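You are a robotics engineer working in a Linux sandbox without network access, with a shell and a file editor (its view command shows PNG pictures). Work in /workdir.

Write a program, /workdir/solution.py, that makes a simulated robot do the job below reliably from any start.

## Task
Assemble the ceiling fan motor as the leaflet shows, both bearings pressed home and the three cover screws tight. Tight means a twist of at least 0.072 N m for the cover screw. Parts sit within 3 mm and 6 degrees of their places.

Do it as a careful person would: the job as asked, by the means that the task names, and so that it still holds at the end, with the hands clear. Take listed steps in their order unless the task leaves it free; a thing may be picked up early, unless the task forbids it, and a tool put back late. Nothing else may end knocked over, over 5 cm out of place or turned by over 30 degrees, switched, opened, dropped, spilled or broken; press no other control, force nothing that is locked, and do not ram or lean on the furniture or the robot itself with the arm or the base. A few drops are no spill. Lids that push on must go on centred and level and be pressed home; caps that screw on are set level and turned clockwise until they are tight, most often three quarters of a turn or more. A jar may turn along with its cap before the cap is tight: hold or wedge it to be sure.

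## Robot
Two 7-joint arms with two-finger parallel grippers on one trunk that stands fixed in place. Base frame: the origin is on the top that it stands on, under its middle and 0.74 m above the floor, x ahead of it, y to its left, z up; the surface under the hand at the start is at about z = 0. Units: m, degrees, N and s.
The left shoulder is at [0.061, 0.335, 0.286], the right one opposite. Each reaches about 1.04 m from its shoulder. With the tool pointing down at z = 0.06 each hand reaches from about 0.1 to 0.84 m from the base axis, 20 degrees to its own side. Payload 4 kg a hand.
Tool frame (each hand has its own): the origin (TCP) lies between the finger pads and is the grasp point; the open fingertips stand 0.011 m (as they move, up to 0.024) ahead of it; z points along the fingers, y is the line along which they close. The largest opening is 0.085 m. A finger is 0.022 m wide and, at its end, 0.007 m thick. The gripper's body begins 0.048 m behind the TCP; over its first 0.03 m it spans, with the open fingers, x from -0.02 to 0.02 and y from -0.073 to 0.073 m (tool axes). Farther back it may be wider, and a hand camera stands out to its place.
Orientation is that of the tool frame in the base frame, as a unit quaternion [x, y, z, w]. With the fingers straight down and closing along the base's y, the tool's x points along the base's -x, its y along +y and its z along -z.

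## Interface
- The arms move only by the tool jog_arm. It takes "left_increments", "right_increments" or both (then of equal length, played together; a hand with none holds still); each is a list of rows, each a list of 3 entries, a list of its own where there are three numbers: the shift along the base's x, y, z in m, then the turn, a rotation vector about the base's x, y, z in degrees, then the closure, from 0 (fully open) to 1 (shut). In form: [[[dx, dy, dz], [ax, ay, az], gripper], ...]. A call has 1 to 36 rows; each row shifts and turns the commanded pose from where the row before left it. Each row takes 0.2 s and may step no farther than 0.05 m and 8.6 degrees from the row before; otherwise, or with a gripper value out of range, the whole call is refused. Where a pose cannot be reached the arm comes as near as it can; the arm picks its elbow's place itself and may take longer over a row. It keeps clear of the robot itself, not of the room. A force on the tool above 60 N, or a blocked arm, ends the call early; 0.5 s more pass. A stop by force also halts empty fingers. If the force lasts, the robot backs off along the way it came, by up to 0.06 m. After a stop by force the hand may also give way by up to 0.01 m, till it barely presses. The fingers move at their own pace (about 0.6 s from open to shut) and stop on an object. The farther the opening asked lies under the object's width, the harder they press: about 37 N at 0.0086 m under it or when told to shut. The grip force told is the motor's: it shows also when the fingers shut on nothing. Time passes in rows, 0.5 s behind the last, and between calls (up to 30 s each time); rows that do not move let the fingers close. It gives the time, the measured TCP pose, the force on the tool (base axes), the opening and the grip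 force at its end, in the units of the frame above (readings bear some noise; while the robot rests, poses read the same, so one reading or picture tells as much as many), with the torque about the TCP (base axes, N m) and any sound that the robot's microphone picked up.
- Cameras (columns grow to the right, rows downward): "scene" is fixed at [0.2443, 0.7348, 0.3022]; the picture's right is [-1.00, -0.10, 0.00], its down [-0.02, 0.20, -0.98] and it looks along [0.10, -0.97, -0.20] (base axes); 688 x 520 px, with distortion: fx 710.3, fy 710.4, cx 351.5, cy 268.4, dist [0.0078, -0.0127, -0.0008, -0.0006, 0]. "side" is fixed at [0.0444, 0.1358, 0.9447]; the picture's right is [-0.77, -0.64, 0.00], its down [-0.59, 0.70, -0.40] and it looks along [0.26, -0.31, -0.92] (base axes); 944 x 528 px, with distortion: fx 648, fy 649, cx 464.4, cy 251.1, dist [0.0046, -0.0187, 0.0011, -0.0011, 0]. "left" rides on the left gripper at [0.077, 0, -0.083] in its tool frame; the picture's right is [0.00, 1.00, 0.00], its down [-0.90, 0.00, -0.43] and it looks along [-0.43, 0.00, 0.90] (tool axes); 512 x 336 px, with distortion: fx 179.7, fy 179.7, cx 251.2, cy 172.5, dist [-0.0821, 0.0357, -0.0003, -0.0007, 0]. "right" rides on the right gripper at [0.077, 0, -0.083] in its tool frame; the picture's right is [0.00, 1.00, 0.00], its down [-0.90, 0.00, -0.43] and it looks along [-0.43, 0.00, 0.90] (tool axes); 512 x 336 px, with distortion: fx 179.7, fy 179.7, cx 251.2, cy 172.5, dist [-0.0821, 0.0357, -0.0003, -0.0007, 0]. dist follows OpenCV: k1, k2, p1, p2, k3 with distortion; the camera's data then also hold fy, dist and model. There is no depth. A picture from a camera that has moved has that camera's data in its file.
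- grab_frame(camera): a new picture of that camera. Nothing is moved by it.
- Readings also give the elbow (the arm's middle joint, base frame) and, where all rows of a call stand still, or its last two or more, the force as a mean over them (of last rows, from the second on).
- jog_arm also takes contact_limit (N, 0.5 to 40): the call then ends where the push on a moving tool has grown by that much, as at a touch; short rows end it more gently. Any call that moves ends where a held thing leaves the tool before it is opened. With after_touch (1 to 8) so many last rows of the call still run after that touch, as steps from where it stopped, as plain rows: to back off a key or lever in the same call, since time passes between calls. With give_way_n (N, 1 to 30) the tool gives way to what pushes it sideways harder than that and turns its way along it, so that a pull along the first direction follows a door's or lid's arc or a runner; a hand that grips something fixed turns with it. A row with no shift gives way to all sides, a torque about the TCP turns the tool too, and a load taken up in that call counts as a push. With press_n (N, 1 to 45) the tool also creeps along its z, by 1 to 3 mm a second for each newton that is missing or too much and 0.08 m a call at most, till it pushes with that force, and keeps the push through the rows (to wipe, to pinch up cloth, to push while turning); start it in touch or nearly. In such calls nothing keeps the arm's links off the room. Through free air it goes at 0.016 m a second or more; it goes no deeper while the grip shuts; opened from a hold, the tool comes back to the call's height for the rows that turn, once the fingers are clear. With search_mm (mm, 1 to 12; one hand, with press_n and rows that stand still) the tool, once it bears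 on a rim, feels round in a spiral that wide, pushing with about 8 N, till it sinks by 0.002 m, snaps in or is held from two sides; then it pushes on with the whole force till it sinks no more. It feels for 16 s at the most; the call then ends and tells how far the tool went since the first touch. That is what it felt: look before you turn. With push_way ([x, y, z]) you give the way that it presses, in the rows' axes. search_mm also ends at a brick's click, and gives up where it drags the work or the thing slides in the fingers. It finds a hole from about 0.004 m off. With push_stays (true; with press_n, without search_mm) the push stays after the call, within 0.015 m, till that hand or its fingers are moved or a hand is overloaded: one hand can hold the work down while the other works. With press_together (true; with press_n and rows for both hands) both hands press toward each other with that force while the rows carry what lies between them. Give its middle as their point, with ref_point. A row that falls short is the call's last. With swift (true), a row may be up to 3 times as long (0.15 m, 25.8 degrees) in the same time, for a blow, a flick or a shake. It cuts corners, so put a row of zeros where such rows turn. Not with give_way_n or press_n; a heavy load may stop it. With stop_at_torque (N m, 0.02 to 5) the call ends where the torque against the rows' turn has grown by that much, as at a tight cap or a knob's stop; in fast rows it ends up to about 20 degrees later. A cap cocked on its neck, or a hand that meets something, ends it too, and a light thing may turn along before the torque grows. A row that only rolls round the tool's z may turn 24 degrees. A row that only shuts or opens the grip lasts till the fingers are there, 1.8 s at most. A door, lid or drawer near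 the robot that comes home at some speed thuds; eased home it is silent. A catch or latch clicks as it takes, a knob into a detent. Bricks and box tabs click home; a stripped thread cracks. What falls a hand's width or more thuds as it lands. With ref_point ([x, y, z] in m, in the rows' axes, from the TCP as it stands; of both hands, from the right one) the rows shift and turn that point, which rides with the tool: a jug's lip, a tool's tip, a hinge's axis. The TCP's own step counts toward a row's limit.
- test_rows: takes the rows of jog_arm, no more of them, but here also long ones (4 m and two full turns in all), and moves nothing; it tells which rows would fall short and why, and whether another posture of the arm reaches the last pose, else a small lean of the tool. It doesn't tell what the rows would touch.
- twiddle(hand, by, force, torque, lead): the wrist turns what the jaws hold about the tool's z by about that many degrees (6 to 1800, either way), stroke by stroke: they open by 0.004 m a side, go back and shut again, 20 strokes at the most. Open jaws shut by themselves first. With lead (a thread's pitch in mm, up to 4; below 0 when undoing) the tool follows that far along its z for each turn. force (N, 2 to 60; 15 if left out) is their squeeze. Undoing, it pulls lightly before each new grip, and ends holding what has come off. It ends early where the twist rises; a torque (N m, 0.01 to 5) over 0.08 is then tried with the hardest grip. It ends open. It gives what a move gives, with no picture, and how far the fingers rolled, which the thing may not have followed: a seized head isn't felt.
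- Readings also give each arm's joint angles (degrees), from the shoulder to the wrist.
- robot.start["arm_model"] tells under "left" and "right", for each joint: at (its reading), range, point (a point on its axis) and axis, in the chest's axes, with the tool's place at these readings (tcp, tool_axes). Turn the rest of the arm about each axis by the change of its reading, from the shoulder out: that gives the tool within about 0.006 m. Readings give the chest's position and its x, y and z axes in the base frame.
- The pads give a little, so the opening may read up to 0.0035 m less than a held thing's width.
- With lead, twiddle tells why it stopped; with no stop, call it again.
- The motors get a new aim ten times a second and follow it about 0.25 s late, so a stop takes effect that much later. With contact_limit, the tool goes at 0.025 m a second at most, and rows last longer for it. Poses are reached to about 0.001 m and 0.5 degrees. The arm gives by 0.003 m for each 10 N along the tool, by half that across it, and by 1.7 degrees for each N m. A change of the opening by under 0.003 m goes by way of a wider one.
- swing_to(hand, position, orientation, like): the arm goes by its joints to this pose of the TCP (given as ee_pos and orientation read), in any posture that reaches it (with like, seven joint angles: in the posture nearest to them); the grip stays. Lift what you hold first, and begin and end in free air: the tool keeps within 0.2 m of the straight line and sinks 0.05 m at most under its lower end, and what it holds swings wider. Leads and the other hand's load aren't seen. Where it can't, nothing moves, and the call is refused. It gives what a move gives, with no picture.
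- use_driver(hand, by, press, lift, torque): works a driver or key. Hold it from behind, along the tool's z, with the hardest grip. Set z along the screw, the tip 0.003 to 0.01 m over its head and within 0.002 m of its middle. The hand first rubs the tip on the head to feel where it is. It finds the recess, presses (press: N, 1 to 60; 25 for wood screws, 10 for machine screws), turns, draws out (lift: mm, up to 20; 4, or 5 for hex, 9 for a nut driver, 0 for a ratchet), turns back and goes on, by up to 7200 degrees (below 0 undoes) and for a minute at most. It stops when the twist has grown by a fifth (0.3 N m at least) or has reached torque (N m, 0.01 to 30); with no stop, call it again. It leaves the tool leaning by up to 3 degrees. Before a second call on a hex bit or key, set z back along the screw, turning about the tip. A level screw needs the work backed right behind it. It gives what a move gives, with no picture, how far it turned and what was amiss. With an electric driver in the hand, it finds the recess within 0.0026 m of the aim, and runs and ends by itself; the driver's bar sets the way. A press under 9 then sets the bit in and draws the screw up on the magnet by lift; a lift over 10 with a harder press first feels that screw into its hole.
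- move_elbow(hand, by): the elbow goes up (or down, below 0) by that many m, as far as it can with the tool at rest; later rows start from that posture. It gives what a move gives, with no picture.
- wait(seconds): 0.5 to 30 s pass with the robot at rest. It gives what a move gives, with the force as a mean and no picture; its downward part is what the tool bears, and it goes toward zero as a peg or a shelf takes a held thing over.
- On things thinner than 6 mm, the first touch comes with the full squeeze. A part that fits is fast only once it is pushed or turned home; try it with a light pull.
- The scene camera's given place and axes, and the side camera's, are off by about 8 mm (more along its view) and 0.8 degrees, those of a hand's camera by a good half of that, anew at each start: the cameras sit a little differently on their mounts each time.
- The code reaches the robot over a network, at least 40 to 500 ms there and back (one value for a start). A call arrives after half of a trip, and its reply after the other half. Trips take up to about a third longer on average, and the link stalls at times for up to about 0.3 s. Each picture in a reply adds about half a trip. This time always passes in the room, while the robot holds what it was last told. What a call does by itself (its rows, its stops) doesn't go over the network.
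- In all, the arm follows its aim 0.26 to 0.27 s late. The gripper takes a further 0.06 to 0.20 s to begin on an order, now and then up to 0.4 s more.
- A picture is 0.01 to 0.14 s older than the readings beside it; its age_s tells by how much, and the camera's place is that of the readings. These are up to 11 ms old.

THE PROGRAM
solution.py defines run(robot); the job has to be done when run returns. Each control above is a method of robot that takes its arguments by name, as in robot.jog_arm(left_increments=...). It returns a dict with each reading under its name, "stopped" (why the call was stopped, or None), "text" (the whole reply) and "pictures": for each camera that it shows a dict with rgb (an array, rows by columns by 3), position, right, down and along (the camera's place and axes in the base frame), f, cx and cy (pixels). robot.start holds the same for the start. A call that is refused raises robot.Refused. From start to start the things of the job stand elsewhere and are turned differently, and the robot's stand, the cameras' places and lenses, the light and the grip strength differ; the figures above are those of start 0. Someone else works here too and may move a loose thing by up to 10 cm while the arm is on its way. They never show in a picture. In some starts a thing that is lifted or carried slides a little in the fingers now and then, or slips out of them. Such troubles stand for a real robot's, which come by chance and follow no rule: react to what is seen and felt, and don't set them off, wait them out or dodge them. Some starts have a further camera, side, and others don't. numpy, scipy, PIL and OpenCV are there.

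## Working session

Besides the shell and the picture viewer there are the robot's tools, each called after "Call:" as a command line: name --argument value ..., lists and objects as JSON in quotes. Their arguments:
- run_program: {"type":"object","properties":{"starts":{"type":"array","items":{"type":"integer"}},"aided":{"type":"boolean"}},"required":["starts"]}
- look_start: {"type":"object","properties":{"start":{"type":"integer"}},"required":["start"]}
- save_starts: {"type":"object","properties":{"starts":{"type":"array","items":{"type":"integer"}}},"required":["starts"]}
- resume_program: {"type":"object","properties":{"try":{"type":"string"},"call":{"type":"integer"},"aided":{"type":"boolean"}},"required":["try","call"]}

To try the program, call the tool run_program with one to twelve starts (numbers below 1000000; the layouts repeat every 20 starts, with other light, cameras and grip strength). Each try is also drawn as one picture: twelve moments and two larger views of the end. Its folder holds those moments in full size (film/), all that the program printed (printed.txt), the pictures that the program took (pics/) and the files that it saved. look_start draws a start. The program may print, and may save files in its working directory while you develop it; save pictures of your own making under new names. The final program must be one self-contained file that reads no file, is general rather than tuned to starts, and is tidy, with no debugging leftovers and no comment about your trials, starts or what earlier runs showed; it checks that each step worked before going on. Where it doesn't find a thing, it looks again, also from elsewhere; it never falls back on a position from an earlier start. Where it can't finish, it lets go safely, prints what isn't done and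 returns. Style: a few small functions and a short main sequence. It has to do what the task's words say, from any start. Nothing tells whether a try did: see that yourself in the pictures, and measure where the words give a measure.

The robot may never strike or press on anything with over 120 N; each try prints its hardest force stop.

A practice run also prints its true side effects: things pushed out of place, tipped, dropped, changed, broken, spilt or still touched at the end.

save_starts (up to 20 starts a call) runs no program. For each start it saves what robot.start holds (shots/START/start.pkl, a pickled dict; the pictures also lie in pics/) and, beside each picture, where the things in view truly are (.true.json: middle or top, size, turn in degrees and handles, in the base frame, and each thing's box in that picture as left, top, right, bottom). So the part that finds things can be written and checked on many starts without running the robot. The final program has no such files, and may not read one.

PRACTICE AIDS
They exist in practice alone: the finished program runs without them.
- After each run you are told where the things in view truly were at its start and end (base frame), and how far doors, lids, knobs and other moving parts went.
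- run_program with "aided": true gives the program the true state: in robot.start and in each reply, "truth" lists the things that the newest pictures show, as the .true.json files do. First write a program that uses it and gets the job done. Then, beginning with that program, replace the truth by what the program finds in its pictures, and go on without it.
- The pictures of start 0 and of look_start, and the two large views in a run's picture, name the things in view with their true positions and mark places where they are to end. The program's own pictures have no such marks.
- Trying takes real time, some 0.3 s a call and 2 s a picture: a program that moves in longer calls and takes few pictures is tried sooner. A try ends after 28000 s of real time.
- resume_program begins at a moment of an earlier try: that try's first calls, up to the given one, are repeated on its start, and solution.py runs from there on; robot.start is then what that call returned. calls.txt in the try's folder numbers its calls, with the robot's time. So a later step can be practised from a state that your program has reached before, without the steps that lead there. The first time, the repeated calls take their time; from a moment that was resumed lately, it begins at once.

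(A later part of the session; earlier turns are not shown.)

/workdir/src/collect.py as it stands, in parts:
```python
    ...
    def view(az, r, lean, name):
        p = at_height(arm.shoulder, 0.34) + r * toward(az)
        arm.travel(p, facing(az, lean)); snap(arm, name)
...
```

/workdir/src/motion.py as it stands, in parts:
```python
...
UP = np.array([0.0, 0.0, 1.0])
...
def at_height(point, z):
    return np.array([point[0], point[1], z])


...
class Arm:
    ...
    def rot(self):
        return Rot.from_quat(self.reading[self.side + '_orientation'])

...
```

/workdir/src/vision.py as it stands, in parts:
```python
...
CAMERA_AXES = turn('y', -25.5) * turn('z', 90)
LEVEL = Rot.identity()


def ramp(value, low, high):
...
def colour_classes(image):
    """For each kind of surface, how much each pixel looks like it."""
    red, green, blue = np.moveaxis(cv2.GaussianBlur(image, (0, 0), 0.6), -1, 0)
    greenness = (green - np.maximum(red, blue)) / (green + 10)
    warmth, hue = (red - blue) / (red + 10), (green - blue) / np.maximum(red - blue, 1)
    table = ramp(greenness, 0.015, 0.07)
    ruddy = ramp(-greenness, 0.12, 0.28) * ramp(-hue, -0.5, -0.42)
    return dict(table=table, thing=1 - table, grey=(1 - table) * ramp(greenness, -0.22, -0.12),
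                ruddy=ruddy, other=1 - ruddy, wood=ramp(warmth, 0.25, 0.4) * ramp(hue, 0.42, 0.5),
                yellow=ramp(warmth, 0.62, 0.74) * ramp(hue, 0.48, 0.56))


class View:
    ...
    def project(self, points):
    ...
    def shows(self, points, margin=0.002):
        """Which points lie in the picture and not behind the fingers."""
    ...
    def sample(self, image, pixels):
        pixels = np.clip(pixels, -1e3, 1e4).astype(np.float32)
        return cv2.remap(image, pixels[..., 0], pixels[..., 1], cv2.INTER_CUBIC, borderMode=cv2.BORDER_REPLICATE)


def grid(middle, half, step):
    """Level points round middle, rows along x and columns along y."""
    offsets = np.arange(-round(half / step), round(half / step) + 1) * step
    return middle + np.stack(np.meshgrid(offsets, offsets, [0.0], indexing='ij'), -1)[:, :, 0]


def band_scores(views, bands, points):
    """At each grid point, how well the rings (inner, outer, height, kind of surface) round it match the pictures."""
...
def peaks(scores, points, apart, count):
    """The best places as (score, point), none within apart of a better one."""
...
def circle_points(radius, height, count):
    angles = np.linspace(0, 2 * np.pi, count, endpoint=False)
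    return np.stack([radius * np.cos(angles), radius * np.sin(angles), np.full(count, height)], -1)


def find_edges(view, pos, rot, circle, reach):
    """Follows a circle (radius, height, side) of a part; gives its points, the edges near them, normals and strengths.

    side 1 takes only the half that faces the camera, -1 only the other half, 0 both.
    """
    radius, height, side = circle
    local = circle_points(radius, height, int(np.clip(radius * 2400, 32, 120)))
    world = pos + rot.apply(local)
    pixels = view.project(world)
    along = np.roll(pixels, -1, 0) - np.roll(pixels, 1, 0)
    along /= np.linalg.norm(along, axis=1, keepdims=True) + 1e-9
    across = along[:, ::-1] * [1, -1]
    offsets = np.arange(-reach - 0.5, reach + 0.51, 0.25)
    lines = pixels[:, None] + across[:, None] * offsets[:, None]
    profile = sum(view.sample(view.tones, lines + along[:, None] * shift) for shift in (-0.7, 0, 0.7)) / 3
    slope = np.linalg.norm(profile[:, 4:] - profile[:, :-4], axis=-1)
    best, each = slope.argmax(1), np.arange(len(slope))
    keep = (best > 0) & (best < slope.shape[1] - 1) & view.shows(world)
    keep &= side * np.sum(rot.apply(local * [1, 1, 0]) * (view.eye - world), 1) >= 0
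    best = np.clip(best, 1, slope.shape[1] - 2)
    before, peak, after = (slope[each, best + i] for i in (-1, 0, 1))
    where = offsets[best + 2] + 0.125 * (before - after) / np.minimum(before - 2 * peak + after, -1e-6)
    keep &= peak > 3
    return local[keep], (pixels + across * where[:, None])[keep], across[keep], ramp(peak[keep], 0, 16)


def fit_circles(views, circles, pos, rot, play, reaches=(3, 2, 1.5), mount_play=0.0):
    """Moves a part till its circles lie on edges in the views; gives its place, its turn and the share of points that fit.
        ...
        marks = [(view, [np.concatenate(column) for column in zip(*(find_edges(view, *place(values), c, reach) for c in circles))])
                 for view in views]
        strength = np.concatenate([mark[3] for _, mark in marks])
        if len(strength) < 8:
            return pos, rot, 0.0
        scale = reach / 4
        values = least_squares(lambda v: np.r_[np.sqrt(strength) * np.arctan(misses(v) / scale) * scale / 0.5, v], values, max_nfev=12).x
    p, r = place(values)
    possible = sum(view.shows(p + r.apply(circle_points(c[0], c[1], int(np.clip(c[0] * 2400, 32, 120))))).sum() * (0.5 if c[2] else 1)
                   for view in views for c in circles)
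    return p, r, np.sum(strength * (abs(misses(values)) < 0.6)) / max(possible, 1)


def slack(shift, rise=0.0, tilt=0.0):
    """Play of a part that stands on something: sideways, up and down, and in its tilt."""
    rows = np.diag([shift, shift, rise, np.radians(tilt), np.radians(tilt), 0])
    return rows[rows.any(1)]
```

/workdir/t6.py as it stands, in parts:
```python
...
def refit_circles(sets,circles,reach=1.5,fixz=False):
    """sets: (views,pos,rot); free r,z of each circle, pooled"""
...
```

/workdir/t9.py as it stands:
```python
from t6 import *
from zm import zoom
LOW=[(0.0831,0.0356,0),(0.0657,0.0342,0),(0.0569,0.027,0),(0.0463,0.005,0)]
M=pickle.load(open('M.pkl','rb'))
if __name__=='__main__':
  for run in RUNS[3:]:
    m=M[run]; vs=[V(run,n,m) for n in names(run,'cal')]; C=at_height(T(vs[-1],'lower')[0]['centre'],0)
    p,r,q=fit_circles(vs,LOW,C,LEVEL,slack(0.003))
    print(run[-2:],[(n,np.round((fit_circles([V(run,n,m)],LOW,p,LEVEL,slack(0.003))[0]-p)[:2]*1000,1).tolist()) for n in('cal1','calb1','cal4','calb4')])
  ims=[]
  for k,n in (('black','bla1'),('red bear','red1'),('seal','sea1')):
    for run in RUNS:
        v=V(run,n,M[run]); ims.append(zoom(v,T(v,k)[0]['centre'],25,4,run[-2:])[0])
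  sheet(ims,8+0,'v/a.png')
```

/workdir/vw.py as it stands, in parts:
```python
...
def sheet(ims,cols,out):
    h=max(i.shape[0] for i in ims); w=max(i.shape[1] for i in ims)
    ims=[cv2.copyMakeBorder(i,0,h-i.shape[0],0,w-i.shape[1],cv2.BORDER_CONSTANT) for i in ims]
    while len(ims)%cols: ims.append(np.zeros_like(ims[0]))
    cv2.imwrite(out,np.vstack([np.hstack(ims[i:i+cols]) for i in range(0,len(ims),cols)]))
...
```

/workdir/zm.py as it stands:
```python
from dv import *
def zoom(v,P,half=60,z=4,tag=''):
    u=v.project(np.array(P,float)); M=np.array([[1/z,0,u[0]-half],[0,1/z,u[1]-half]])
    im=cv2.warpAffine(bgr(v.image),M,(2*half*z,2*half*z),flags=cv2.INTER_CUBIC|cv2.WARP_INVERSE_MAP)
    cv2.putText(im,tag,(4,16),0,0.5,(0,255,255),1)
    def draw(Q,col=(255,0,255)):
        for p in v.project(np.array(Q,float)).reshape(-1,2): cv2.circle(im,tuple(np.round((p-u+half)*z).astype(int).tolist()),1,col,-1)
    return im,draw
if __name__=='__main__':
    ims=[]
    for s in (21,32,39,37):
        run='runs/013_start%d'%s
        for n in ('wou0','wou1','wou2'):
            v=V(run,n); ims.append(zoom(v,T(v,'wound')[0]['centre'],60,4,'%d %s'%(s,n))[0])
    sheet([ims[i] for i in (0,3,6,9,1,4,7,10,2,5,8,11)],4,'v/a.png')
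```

View /workdir/v/a.png

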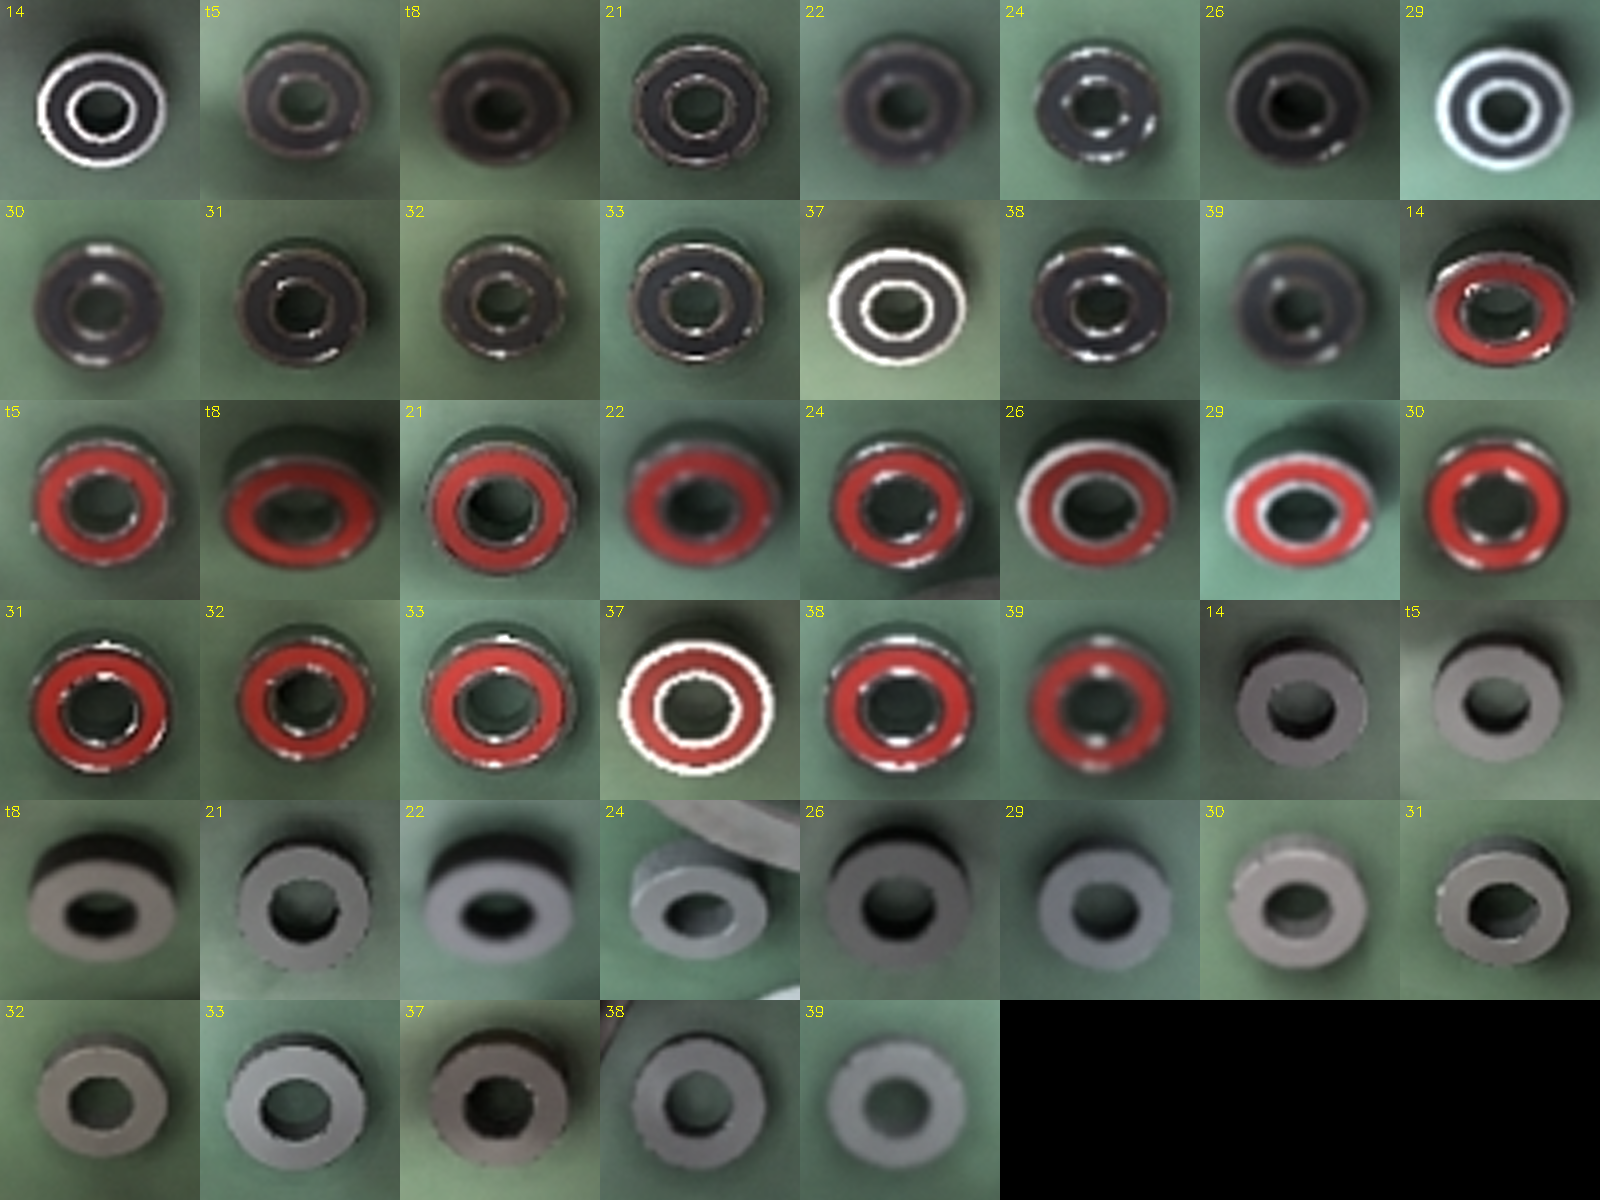

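```bash
cd /workdir && cat > t10.py <<'E'
from t9 import *
PARTS={'black':('bla',[(0.0154,0.0103,0),(0.0136,0.0103,0),(0.0077,0.0103,0)]),
'red bear':('red',[(0.0153,0.011,0),(0.0097,0.011,0)]),
'seal':('sea',[(0.0157,0.0095,0),(0.0082,0.0095,0)]),
'rotor':('rot',[(0.0635,0.0172,0),(0.0515,0.0172,0)]),
'upper':('upp',[(0.084,0.004,0),(0.0672,0.0115,0),(0.042,0.0224,0),(0.0461,0.022,0),(0.0215,0.042,0),(0.00835,0.042,0)])}
def lum(v,p,r,z):
    P=(p+circle_points(r,z,48))[None]; return np.median(v.sample(v.tones[...,0],v.project(P))[v.shows(P)])+5
if __name__=='__main__':
  for k,(pre,circ) in PARTS.items():
    print(k); sets=[]; F=[]; E=[]
    for run in RUNS:
        vs=[V(run,pre+str(i),M[run]) for i in (0,1)]; C=at_height(T(vs[-1],k)[0]['centre'],0)
        o=[]
        for v in vs:
            big=k in B
            P=grid(C+[0.005,-0.004,0],0.12 if big else 0.05,0.002 if big else 0.001); s,p0=peaks(band_scores([v],B[k] if big else B['small'],P),P,0.1,1)[0]
            p,r,q=fit_circles([v],circ,p0,LEVEL,slack(0.003),(4,3,2,1.5) if big else (2,1.5,1.5)); o.append((p,q,s,p0))
        E.append('%s:%.1f/%.1f/%.1f q%.2f s%.2f'%(run[-2:],1000*np.linalg.norm(o[0][0]-o[1][0]),1000*np.linalg.norm(o[1][0]-C),1000*np.linalg.norm(o[1][0]-o[1][3]),min(o[0][1],o[1][1]),min(o[0][2],o[1][2])))
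        if np.linalg.norm(o[0][0]-o[1][0])<0.002: sets.append((vs,o[1][0],LEVEL))
        if k in('black','seal'):
            for v,oo in zip(vs,o):
                p=oo[0]; mid=lum(v,p,0.011,0.01); F.append(np.log([mid/lum(v,p,0.026,0),mid/lum(v,p,0.0143,0.01),mid/lum(v,p,0.0068,0.01)]))
    print('  '.join(E))
    if F: F=np.array(F); F=np.c_[F,F.sum(1)]; print(F.min(0),F.max(0))
    refit_circles(sets,circ,fixz=k not in('upper','rotor'))
E
python t10.py
```

```text
black
14:0.6/0.5/0.9 q0.42 s0.98  t5:0.5/2.6/1.9 q0.41 s1.00  t8:1.0/0.9/0.9 q0.31 s1.00  21:0.5/1.2/1.2 q0.49 s0.99  22:0.9/2.3/1.1 q0.37 s1.00  24:1.9/0.8/0.8 q0.37 s0.96  26:0.3/1.5/0.5 q0.40 s0.99  29:1.1/1.5/1.6 q0.41 s1.00  30:1.3/0.8/0.8 q0.31 s0.99  31:0.6/0.5/1.2 q0.40 s1.00  32:1.0/2.3/0.9 q0.43 s1.00  33:0.8/2.6/2.0 q0.52 s0.98  37:0.4/0.9/0.5 q0.49 s1.00  38:0.4/2.3/1.4 q0.44 s1.00  39:0.2/0.6/0.5 q0.30 s0.93
[-0.8717 -1.2051 -1.0543 -2.9226] [-0.4474 -0.0729 -0.0686 -0.82  ]
   r 0.0153 z 0.0103 side 0  n/view 27  strength 0.96 mad 0.52
   r 0.0136 z 0.0103 side 0  n/view 25  strength 0.96 mad 0.34
   r 0.0065 z 0.0103 side 0  n/view 28  strength 0.97 mad 0.46
red bear
14:0.5/0.6/1.7 q0.62 s1.00  t5:0.5/0.7/0.4 q0.81 s1.00  t8:6.6/0.6/3.0 q0.31 s0.98  21:0.5/0.6/0.8 q0.63 s1.00  22:0.2/0.6/1.5 q0.96 s1.00  24:0.6/0.7/1.3 q0.78 s0.96  26:0.6/0.8/0.8 q0.56 s1.00  29:0.7/0.8/2.3 q0.49 s1.00  30:0.3/1.3/0.8 q0.79 s1.00  31:0.2/1.5/0.6 q0.65 s1.00  32:0.4/1.8/0.5 q0.69 s1.00  33:0.4/0.8/0.4 q0.56 s1.00  37:0.2/0.9/0.3 q0.50 s1.00  38:0.4/0.4/0.6 q0.75 s1.00  39:0.2/0.4/1.0 q0.91 s1.00
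   r 0.0152 z 0.0110 side 0  n/view 34  strength 1.00 mad 0.20
   r 0.0098 z 0.0110 side 0  n/view 29  strength 1.00 mad 0.30
seal
14:0.5/0.8/2.9 q0.85 s1.00  t5:0.3/1.2/0.9 q0.90 s0.99  t8:0.9/0.4/0.6 q0.76 s1.00  21:0.5/1.3/0.4 q0.82 s0.98  22:0.7/0.3/2.2 q0.59 s0.92  24:0.7/0.5/0.6 q0.92 s0.54  26:0.2/0.4/0.7 q0.67 s1.00  29:0.6/1.4/1.4 q0.90 s0.99  30:0.4/0.7/1.2 q0.97 s1.00  31:0.3/0.6/0.5 q0.95 s1.00  32:0.2/1.8/1.1 q0.98 s1.00  33:0.3/1.1/0.4 q0.99 s1.00  37:3.6/4.0/1.3 q0.25 s1.00  38:0.1/0.5/1.5 q0.74 s0.76  39:0.2/0.8/0.3 q0.84 s1.00
[-0.2322 -0.0383  0.4853  0.5429] [0.304  0.0592 1.4557 1.5429]
   r 0.0158 z 0.0095 side 0  n/view 37  strength 0.93 mad 0.23
   r 0.0080 z 0.0095 side 0  n/view 32  strength 0.99 mad 0.19
rotor
14:0.7/2.2/2.1 q0.69 s0.86  t5:1.0/0.8/0.9 q0.49 s0.94  t8:1.5/2.0/8.6 q0.59 s0.62  21:0.5/0.1/0.9 q0.53 s0.86  22:0.7/0.6/1.6 q0.79 s0.83  24:28.1/23.2/0.5 q0.60 s0.96  26:0.5/1.0/1.0 q0.51 s0.92  29:1.6/1.0/1.6 q0.70 s0.72  30:1.1/1.3/2.1 q0.67 s0.92  31:0.5/1.3/2.4 q0.56 s0.85  32:0.2/0.7/3.5 q0.66 s0.77  33:0.5/0.9/1.3 q0.60 s0.71  37:0.6/1.7/0.7 q0.63 s0.94  38:0.9/1.3/0.9 q0.53 s0.90  39:0.9/1.3/0.7 q0.64 s0.94
   r 0.0635 z 0.0173 side 0  n/view 108  strength 1.00 mad 0.35
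   r 0.0517 z 0.0167 side 0  n/view 111  strength 1.00 mad 0.40
upper
14:0.2/1.4/2.5 q0.70 s0.81  t5:0.5/0.8/1.7 q0.66 s0.82  t8:0.4/1.4/2.2 q0.65 s0.80  21:0.2/1.1/2.0 q0.70 s0.79  22:0.4/0.6/2.9 q0.60 s0.74  24:0.4/0.2/2.4 q0.76 s0.81  26:0.5/0.2/2.1 q0.60 s0.74  29:0.4/1.1/2.3 q0.63 s0.71  30:0.3/1.0/2.8 q0.65 s0.83  31:0.4/1.7/2.6 q0.60 s0.83  32:0.4/0.5/2.2 q0.72 s0.78  33:0.4/1.3/1.6 q0.74 s0.77  37:0.3/0.4/1.9 q0.71 s0.81  38:0.3/0.6/1.5 q0.69 s0.78  39:0.3/0.7/2.5 q0.58 s0.73
   r 0.0845 z 0.0041 side 0  n/view 117  strength 0.99 mad 0.24
   r 0.0681 z 0.0098 side 0  n/view 104  strength 0.70 mad 0.33
   r 0.0421 z 0.0224 side 0  n/view 101  strength 0.99 mad 0.14
   r 0.0465 z 0.0217 side 0  n/view 111  strength 0.98 mad 0.16
   r 0.0208 z 0.0398 side 0  n/view 46  strength 0.83 mad 0.31
   r 0.0083 z 0.0417 side 0  n/view 32  strength 0.99 mad 0.18
```

```bash
cd /workdir && cat > t11.py <<'E'
from t10 import *
ims=[]
circ=[(0.0635,0.0173,0),(0.0517,0.0167,0)]
for run in [RUNS[i] for i in (2,3,7,8,12,14)]:
    v=V(run,'rot1',M[run]); C=at_height(T(v,'rotor')[0]['centre'],0)
    p,r,q=fit_circles([v],circ,C,LEVEL,slack(0.003),(4,3,2,1.5))
    im,draw=zoom(v,p+UP*0.017,85,3,run[-2:])
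    for c in circ: draw(p+circle_points(c[0],c[1],40))
    ims.append(im)
sheet(ims,3,'v/a.png')
E
python t11.py; ls runs/00[5-9]* runs/010* | grep -v -e calls -e film -e printed -e solution | tr '\n' ' '
```

```text
runs/005_start0: a0.pkl a1.pkl a2.pkl a3.pkl a4.pkl a5.pkl a6.pkl a7.pkl b0.pkl b1.pkl b2.pkl b3.pkl  runs/006_start0: a7.pkl r3.pkl r4.pkl r5.pkl r6.pkl r7.pkl rotor0.pkl rotor1.pkl rotor2.pkl s3.pkl s4.pkl s5.pkl s6.pkl small0.pkl small1.pkl small2.pkl wound0.pkl wound1.pkl wound2.pkl  runs/007_start0: a7.pkl large0.pkl large1.pkl large2.pkl large3.pkl large4.pkl r5.pkl r6.pkl r7.pkl rotor0.pkl rotor1.pkl rotor2.pkl rotor3.pkl rotor4.pkl s5.pkl s6.pkl small0.pkl small1.pkl small2.pkl t5.pkl t7.pkl wound0.pkl wound1.pkl wound2.pkl wound3.pkl wound4.pkl  runs/008_start0: u5.pkl u7.pkl upper0.pkl upper1.pkl upper2.pkl upper3.pkl upper4.pkl  runs/009_start0: sc0_0.pkl sc0_1.pkl sc0_2.pkl sc0_3.pkl sc0_4.pkl sc0_5.pkl sc0_6.pkl sc1_0.pkl sc1_1.pkl sc1_2.pkl sc1_3.pkl sc1_4.pkl sc1_5.pkl sc1_6.pkl sc2_0.pkl sc2_1.pkl sc2_2.pkl sc2_3.pkl sc2_4.pkl sc2_5.pkl sc2_6.pkl  runs/010_start0: d0.pkl d0_4.pkl d0_5.pkl d0_6.pkl d1.pkl d1_4.pkl d1_5.pkl d1_6.pkl d2.pkl d2_4.pkl d2_5.pkl d2_6.pkl d3.pkl 
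```

View /workdir/v/a.png

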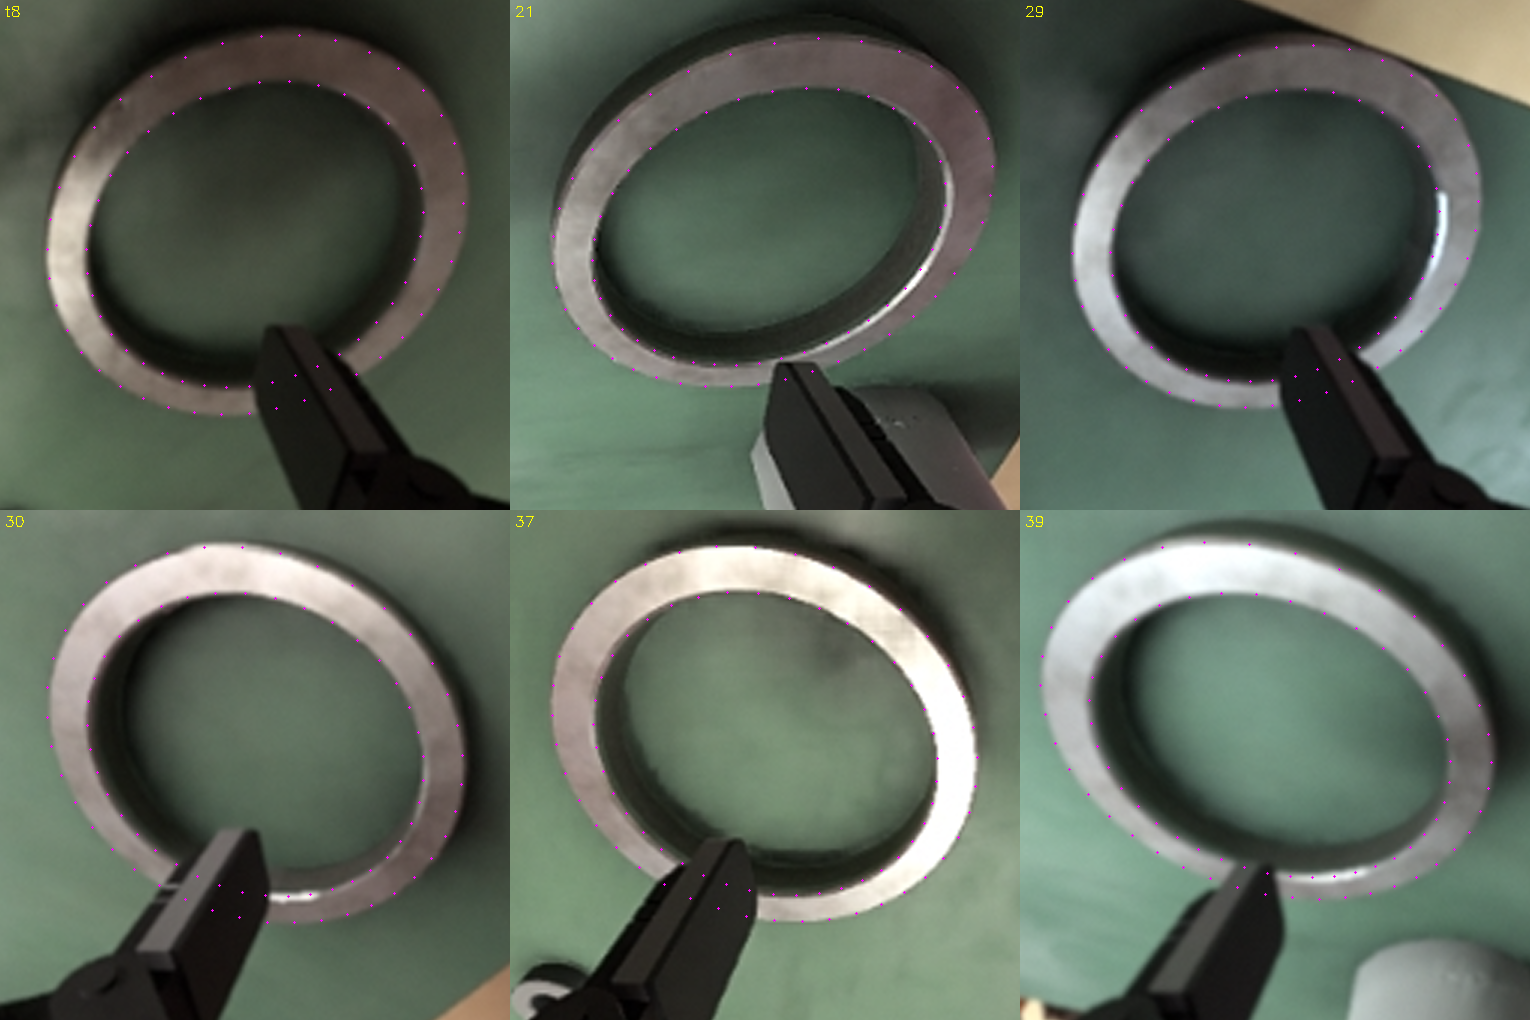

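```bash
cd /workdir && python - <<'E'
s=open('src/vision.py').read()
s=s.replace('''    """Follows a circle (radius, height, side) of a part; gives its points, the edges near them, normals and strengths.

    side 1 takes only the half that faces the camera, -1 only the other half, 0 both.
    """
    radius, height, side = circle
''','''    """Follows a circle of a part; gives its points, the edges found near them, their normals and strengths.

    A circle is (radius, height, change), change being how the colour goes on crossing it outward, or None for any way.
    """
    radius, height, change = circle
''')
s=s.replace("    across = along[:, ::-1] * [1, -1]\n","    across = along[:, ::-1] * [-1, 1]\n")
s=s.replace("    slope = np.linalg.norm(profile[:, 4:] - profile[:, :-4], axis=-1)\n","    slope = profile[:, 4:] - profile[:, :-4]\n    slope = np.linalg.norm(slope, axis=-1) if change is None else slope @ change\n")
s=s.replace("    keep &= side * np.sum(rot.apply(local * [1, 1, 0]) * (view.eye - world), 1) >= 0\n","")
s=s.replace(".sum() * (0.5 if c[2] else 1)",".sum()")
s=s.replace("LEVEL = Rot.identity()\n","LEVEL = Rot.identity()\nLIGHTER, REDDER = np.array([1.0, 0, 0]), np.array([0, 1.0, -0.4])\n")
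open('src/vision.py','w').write(s)
E
sed -i 's/,0)/,None)/g' t9.py && sed -i "s/\['centre'\],None)/['centre'],0)/" t9.py && cat > t12.py <<'E'
from t9 import *
L,Rd=LIGHTER,REDDER
VAR={'black':('bla',[[(0.0136,0.01,L),(0.0077,0.01,-L)],[(0.0136,0.01,L),(0.0077,0.01,-L),(0.0158,0.0097,-2*Rd)],[(0.0158,0.0097,-2*Rd),(0.006,0.0097,2*Rd)],[(0.0136,0.01,L),(0.0077,0.01,-L),(0.0158,0.0097,-2*Rd),(0.006,0.0097,2*Rd)]]),
'red bear':('red',[[(0.0153,0.011,-Rd),(0.0097,0.011,Rd)]]),
'seal':('sea',[[(0.0158,0.0097,None),(0.008,0.0097,None)],[(0.0158,0.0097,-2*Rd-0.2*L),(0.008,0.0097,L+Rd)]]),
'rotor':('rot',[[(0.064,0.0166,-2*Rd),(0.051,0.0166,2*Rd)],[(0.064,0.0166,-2*Rd-0.3*L),(0.051,0.0166,2*Rd+0.3*L)],[(0.064,0.0166,-Rd-L),(0.051,0.0166,Rd+L)]]),
'upper':('upp',[[(0.0845,0.004,-Rd),(0.0421,0.0224,L),(0.0465,0.0217,-L),(0.0083,0.0417,L)],[(0.0845,0.004,None),(0.0421,0.0224,L),(0.0465,0.0217,-L),(0.0083,0.0417,L)]])}
def refit_circles(sets,circles,reach=1.5,fixz=False):
    out=[]
    for c in circles:
        for it in range(3):
            obs=[(v,p,r,*find_edges(v,p,r,c,reach)) for vs,p,r in sets for v in vs]
            def res(x):
                return np.concatenate([np.sum((v.project(p+r.apply(l*[x[0]/c[0],x[0]/c[0],0]+[0,0,c[1] if fixz else x[1]]))-e)*n,1)*np.sqrt(s) for v,p,r,l,e,n,s in obs])
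            x=least_squares(res,c[:2],loss='cauchy',f_scale=0.3,x_scale=0.001); c=(x.x[0],c[1] if fixz else x.x[1],c[2])
        S=np.concatenate([o[-1] for o in obs]); print('      r %.4f z %.4f n/view %.0f  strength %.2f mad %.2f'%(*c[:2],len(S)/len(obs),S.mean(),np.median(abs(x.fun)/np.sqrt(S))))
        out.append(c)
    return out
if __name__=='__main__':
  for k,(pre,variants) in VAR.items():
    print(k); data=[]
    for run in RUNS:
        if k=='rotor' and run[-2:]=='24': continue
        vs=[V(run,pre+str(i),M[run]) for i in (0,1)]; C=at_height(T(vs[-1],k)[0]['centre'],0); big=k in B
        P=grid(C+[0.005,-0.004,0],0.12 if big else 0.05,0.002 if big else 0.001)
        data.append((vs,C,[peaks(band_scores([v],B[k] if big else B['small'],P),P,0.1,1)[0][1] for v in vs]))
    for circ in variants:
        sets=[];D=[];E=[];Q=[]
        for vs,C,p0 in data:
            o=[fit_circles([v],circ,p,LEVEL,slack(0.003),(6,4,3,2,1.5) if big else (4,3,2,1.5)) for v,p in zip(vs,p0)]
            D.append(1000*np.linalg.norm(o[0][0]-o[1][0])); E.append(1000*vs[1].tool_rot.inv().apply(o[1][0]-C)[0]); Q.append(min(o[0][2],o[1][2]))
            if D[-1]<2: sets.append((vs,o[1][0],LEVEL))
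        print('  D',np.round(D,1),'Ex mean %.2f sd %.2f'%(np.mean(E),np.std(E)),'q min %.2f med %.2f'%(min(Q),np.median(Q)))
        refit_circles(sets,circ,fixz=k not in('upper','rotor'))
E
python t12.py
```

```text
black
  D [0.5 0.7 0.5 0.7 0.7 0.8 0.1 0.7 1.  0.4 0.4 0.7 0.3 0.2 0.8] Ex mean 0.60 sd 0.91 q min 0.34 med 0.55
      r 0.0136 z 0.0100 n/view 30  strength 0.94 mad 0.23
      r 0.0085 z 0.0100 n/view 32  strength 0.91 mad 0.24
  D [0.6 0.3 0.2 0.1 0.7 0.3 0.3 1.1 0.2 0.4 0.5 0.2 0.3 0.5 0.8] Ex mean 0.38 sd 0.74 q min 0.42 med 0.57
      r 0.0135 z 0.0100 n/view 30  strength 0.95 mad 0.22
      r 0.0085 z 0.0100 n/view 32  strength 0.91 mad 0.22
      r 0.0161 z 0.0097 n/view 37  strength 0.94 mad 0.30
  D [0.8 0.2 0.2 0.3 0.3 0.4 0.7 1.9 0.2 0.3 0.4 0.4 0.3 0.2 0.7] Ex mean 0.33 sd 0.71 q min 0.33 med 0.54
      r 0.0161 z 0.0097 n/view 37  strength 0.93 mad 0.26
      r 0.0059 z 0.0097 n/view 30  strength 0.61 mad 0.30
  D [0.6 0.2 0.2 0.1 0.4 0.1 0.3 1.2 0.3 0.3 0.4 0.3 0.4 0.7 0.6] Ex mean 0.36 sd 0.69 q min 0.37 med 0.49
      r 0.0135 z 0.0100 n/view 30  strength 0.94 mad 0.26
      r 0.0085 z 0.0100 n/view 32  strength 0.91 mad 0.26
      r 0.0161 z 0.0097 n/view 37  strength 0.94 mad 0.26
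      r 0.0059 z 0.0097 n/view 29  strength 0.62 mad 0.31
red bear
  D [0.3 0.2 0.3 0.4 0.2 0.6 0.4 0.4 0.3 0.3 0.2 0.1 0.1 0.2 0.2] Ex mean -0.01 sd 0.68 q min 0.59 med 0.88
      r 0.0150 z 0.0110 n/view 36  strength 1.00 mad 0.18
      r 0.0099 z 0.0110 n/view 32  strength 1.00 mad 0.18
seal
  D [0.4 0.3 0.6 0.5 0.7 0.7 0.3 0.6 0.3 0.3 0.2 0.3 0.1 0.2 0.1] Ex mean 0.08 sd 0.66 q min 0.57 med 0.90
      r 0.0158 z 0.0097 n/view 37  strength 0.93 mad 0.23
      r 0.0080 z 0.0097 n/view 32  strength 0.99 mad 0.19
  D [0.3 0.3 0.7 0.5 0.5 0.8 0.3 0.7 0.4 0.3 0.3 0.3 0.  0.3 0.2] Ex mean 0.07 sd 0.66 q min 0.64 med 0.86
      r 0.0159 z 0.0097 n/view 37  strength 0.92 mad 0.23
      r 0.0080 z 0.0097 n/view 32  strength 1.00 mad 0.19
rotor
  D [0.9 0.5 0.7 0.3 0.5 1.1 1.7 0.4 0.9 0.3 0.4 0.8 0.5 0.6] Ex mean -0.48 sd 0.80 q min 0.26 med 0.56
      r 0.0643 z 0.0168 n/view 105  strength 0.88 mad 0.32
      r 0.0511 z 0.0165 n/view 101  strength 0.71 mad 0.38
  D [0.8 0.1 0.7 0.7 0.3 0.4 2.3 0.3 0.9 0.6 0.6 0.9 0.5 0.4] Ex mean -0.44 sd 0.93 q min 0.37 med 0.64
      r 0.0639 z 0.0170 n/view 110  strength 0.99 mad 0.32
      r 0.0513 z 0.0166 n/view 107  strength 0.99 mad 0.31
  D [2.  0.3 0.5 1.5 1.  0.2 2.2 0.5 0.9 0.9 0.8 0.7 1.9 0.5] Ex mean -0.71 sd 1.10 q min 0.50 med 0.59
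      r 0.0639 z 0.0168 n/view 107  strength 1.00 mad 0.37
      r 0.0513 z 0.0165 n/view 97  strength 1.00 mad 0.37
upper
  D [0.1 0.6 0.5 0.3 0.4 0.5 0.4 0.6 0.3 0.4 0.4 0.4 0.2 0.4 0.3] Ex mean -0.62 sd 0.59 q min 0.86 med 0.96
      r 0.0846 z 0.0038 n/view 120  strength 0.97 mad 0.17
      r 0.0421 z 0.0223 n/view 101  strength 0.97 mad 0.14
      r 0.0466 z 0.0215 n/view 111  strength 0.96 mad 0.15
      r 0.0083 z 0.0416 n/view 32  strength 0.98 mad 0.17
  D [0.2 0.5 0.4 0.3 0.4 0.5 0.4 0.5 0.3 0.4 0.4 0.4 0.3 0.4 0.3] Ex mean -0.62 sd 0.59 q min 0.83 med 0.88
      r 0.0846 z 0.0038 n/view 117  strength 0.99 mad 0.22
      r 0.0421 z 0.0223 n/view 101  strength 0.97 mad 0.14
      r 0.0466 z 0.0215 n/view 111  strength 0.96 mad 0.15
      r 0.0083 z 0.0416 n/view 32  strength 0.98 mad 0.17
```

```bash
cd /workdir && sed -i "s/ruddy=ruddy, other=1 - ruddy,/ruddy=ruddy, other=1 - ruddy, coloured=1 - grey,/; s/return dict(table=table, thing=1 - table, grey=(1 - table) \* ramp(greenness, -0.22, -0.12),/grey = (1 - table) * ramp(greenness, -0.26, -0.16)\n    return dict(table=table, thing=1 - table, grey=grey,/" src/vision.py && cat > t13.py <<'E'
from t12 import *
L,Rd=LIGHTER,REDDER
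STA=[(0.0445,0.043,-Rd),(0.022,0.043,Rd),(0.05,0.038,None),(0.007,0.115,None)]
COP=[(0.024,0.043,0.044,'ruddy'),(0,0.018,0.042,'other'),(0.05,0.062,0.04,'other')]
def align(a,b):
    a,b=a/np.linalg.norm(a),b/np.linalg.norm(b); c=np.cross(a,b); return Rot.from_quat([*c,1+a@b])
def stator(vs,guess,STA):
    P=grid(guess,0.09,0.002); s,p=peaks(band_scores(vs,COP,P),P,0.1,1)[0]
    z0=STA[0][1]; coils=[(r,z-z0,c) for r,z,c in STA]
    c,r,q=fit_circles(vs,coils[:2],p+UP*0.044,LEVEL,slack(0.004,0.006,12),(5,4,3))
    ln=0.115-z0; cap=grid(c,0.045,0.001); cap[...,2]+=np.sqrt(np.maximum(ln**2-np.sum((cap-c)**2,-1),0))
    pk=peaks(band_scores(vs,[(0,0.006,0,'grey'),(0.009,0.012,0,'coloured')],cap),cap,0.012,2); top=pk[0][1]
    c2,r2,q2=fit_circles(vs,coils,c,align(UP,top-c),slack(0.002,0.002,2),(3,2,1.5,1.5))
    return c2-r2.apply(UP)*z0,r2,(s,q,pk[0][0],pk[1][0],q2,np.degrees(np.arccos(r.apply(UP)@r2.apply(UP))))
if __name__=='__main__':
  for it in range(2):
    sets=[]; ims=[]
    for run in RUNS:
        vs=[V(run,'wou%d'%i,M[run]) for i in range(3)]; t=T(vs[-1],'wound')[0]; C=np.array(t['centre'])
        if run[-2:]=='37': vs=vs[1:]
        p,r,info=stator(vs,at_height(C,0),STA); ax=r.apply(UP)
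        if it: print(run[-2:],'tilt %.1f (%d)'%(np.degrees(np.arccos(ax[2])),t['tilt']),'foot z %.1f'%(p[2]*1000),'err',np.round((p+ax*0.0575-C)*1000,1),np.round(info,2))
        sets.append((vs,p,r))
        im,draw=zoom(vs[1],p+ax*0.06,55,3,run[-2:])
        for c in STA: draw(p+r.apply(circle_points(c[0],c[1],30)),(255,255,0))
        ims.append(im)
    STA=refit_circles(sets,STA[:3])+STA[3:]; refit_circles(sets,STA[3:])
  sheet(ims,5,'v/a.png')
E
python t13.py
```

```text
      r 0.0453 z 0.0428 n/view 87  strength 0.77 mad 0.57
      r 0.0229 z 0.0411 n/view 41  strength 0.55 mad 0.47
      r 0.0501 z 0.0373 n/view 91  strength 0.90 mad 0.26
      r 0.0072 z 0.1160 n/view 21  strength 0.87 mad 0.52
14 tilt 17.5 (19) foot z -3.2 err [-2.   1.5 -4.4] [0.36 0.32 0.66 0.57 0.44 2.87]
t5 tilt 5.6 (19) foot z -3.5 err [-0.4  9.7 -2.2] [ 0.55  0.47  0.65  0.36  0.39 18.79]
t8 tilt 4.8 (19) foot z -4.6 err [ 3.4  6.3 -3.3] [ 0.58  0.39  0.62  0.42  0.32 14.75]
21 tilt 0.2 (0) foot z 0.6 err [-0.5 -0.  -2.9] [0.66 0.36 0.76 0.46 0.49 1.75]
22 tilt 15.4 (19) foot z -4.4 err [ 2.1  2.9 -5. ] [0.64 0.28 0.5  0.4  0.3  1.21]
24 tilt 18.9 (19) foot z -1.8 err [ 0.3  0.9 -3.4] [0.66 0.26 0.49 0.45 0.4  3.08]
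26 tilt 19.0 (19) foot z -2.5 err [-0.7  1.3 -4.1] [0.53 0.24 0.51 0.49 0.33 2.78]
29 tilt 0.3 (0) foot z 0.7 err [-0.7  0.1 -2.8] [0.74 0.27 0.6  0.36 0.39 0.8 ]
30 tilt 17.6 (19) foot z -3.2 err [-0.3  1.5 -4.4] [0.41 0.33 0.54 0.36 0.41 1.67]
31 tilt 0.6 (0) foot z 0.5 err [-0.9 -0.6 -3. ] [0.59 0.35 0.63 0.49 0.5  1.55]
32 tilt 17.1 (19) foot z -3.6 err [ 2.3  1.5 -4.7] [0.54 0.49 0.47 0.4  0.48 0.47]
33 tilt 19.4 (19) foot z -1.4 err [ 0.2  0.8 -3.1] [0.64 0.5  0.66 0.47 0.54 1.79]
37 tilt 2.5 (0) foot z -3.5 err [-0.4 -0.3 -4. ] [0.71 0.49 0.84 0.55 0.5  2.33]
38 tilt 0.2 (0) foot z 0.7 err [-0.1 -0.1 -2.8] [0.74 0.39 0.73 0.43 0.49 2.56]
39 tilt 18.2 (19) foot z -2.5 err [ 0.   1.9 -3.9] [0.64 0.4  0.58 0.42 0.38 2.15]
      r 0.0458 z 0.0421 n/view 94  strength 0.77 mad 0.56
      r 0.0230 z 0.0411 n/view 44  strength 0.55 mad 0.46
      r 0.0501 z 0.0371 n/view 95  strength 0.89 mad 0.22
      r 0.0073 z 0.1164 n/view 21  strength 0.90 mad 0.52
```

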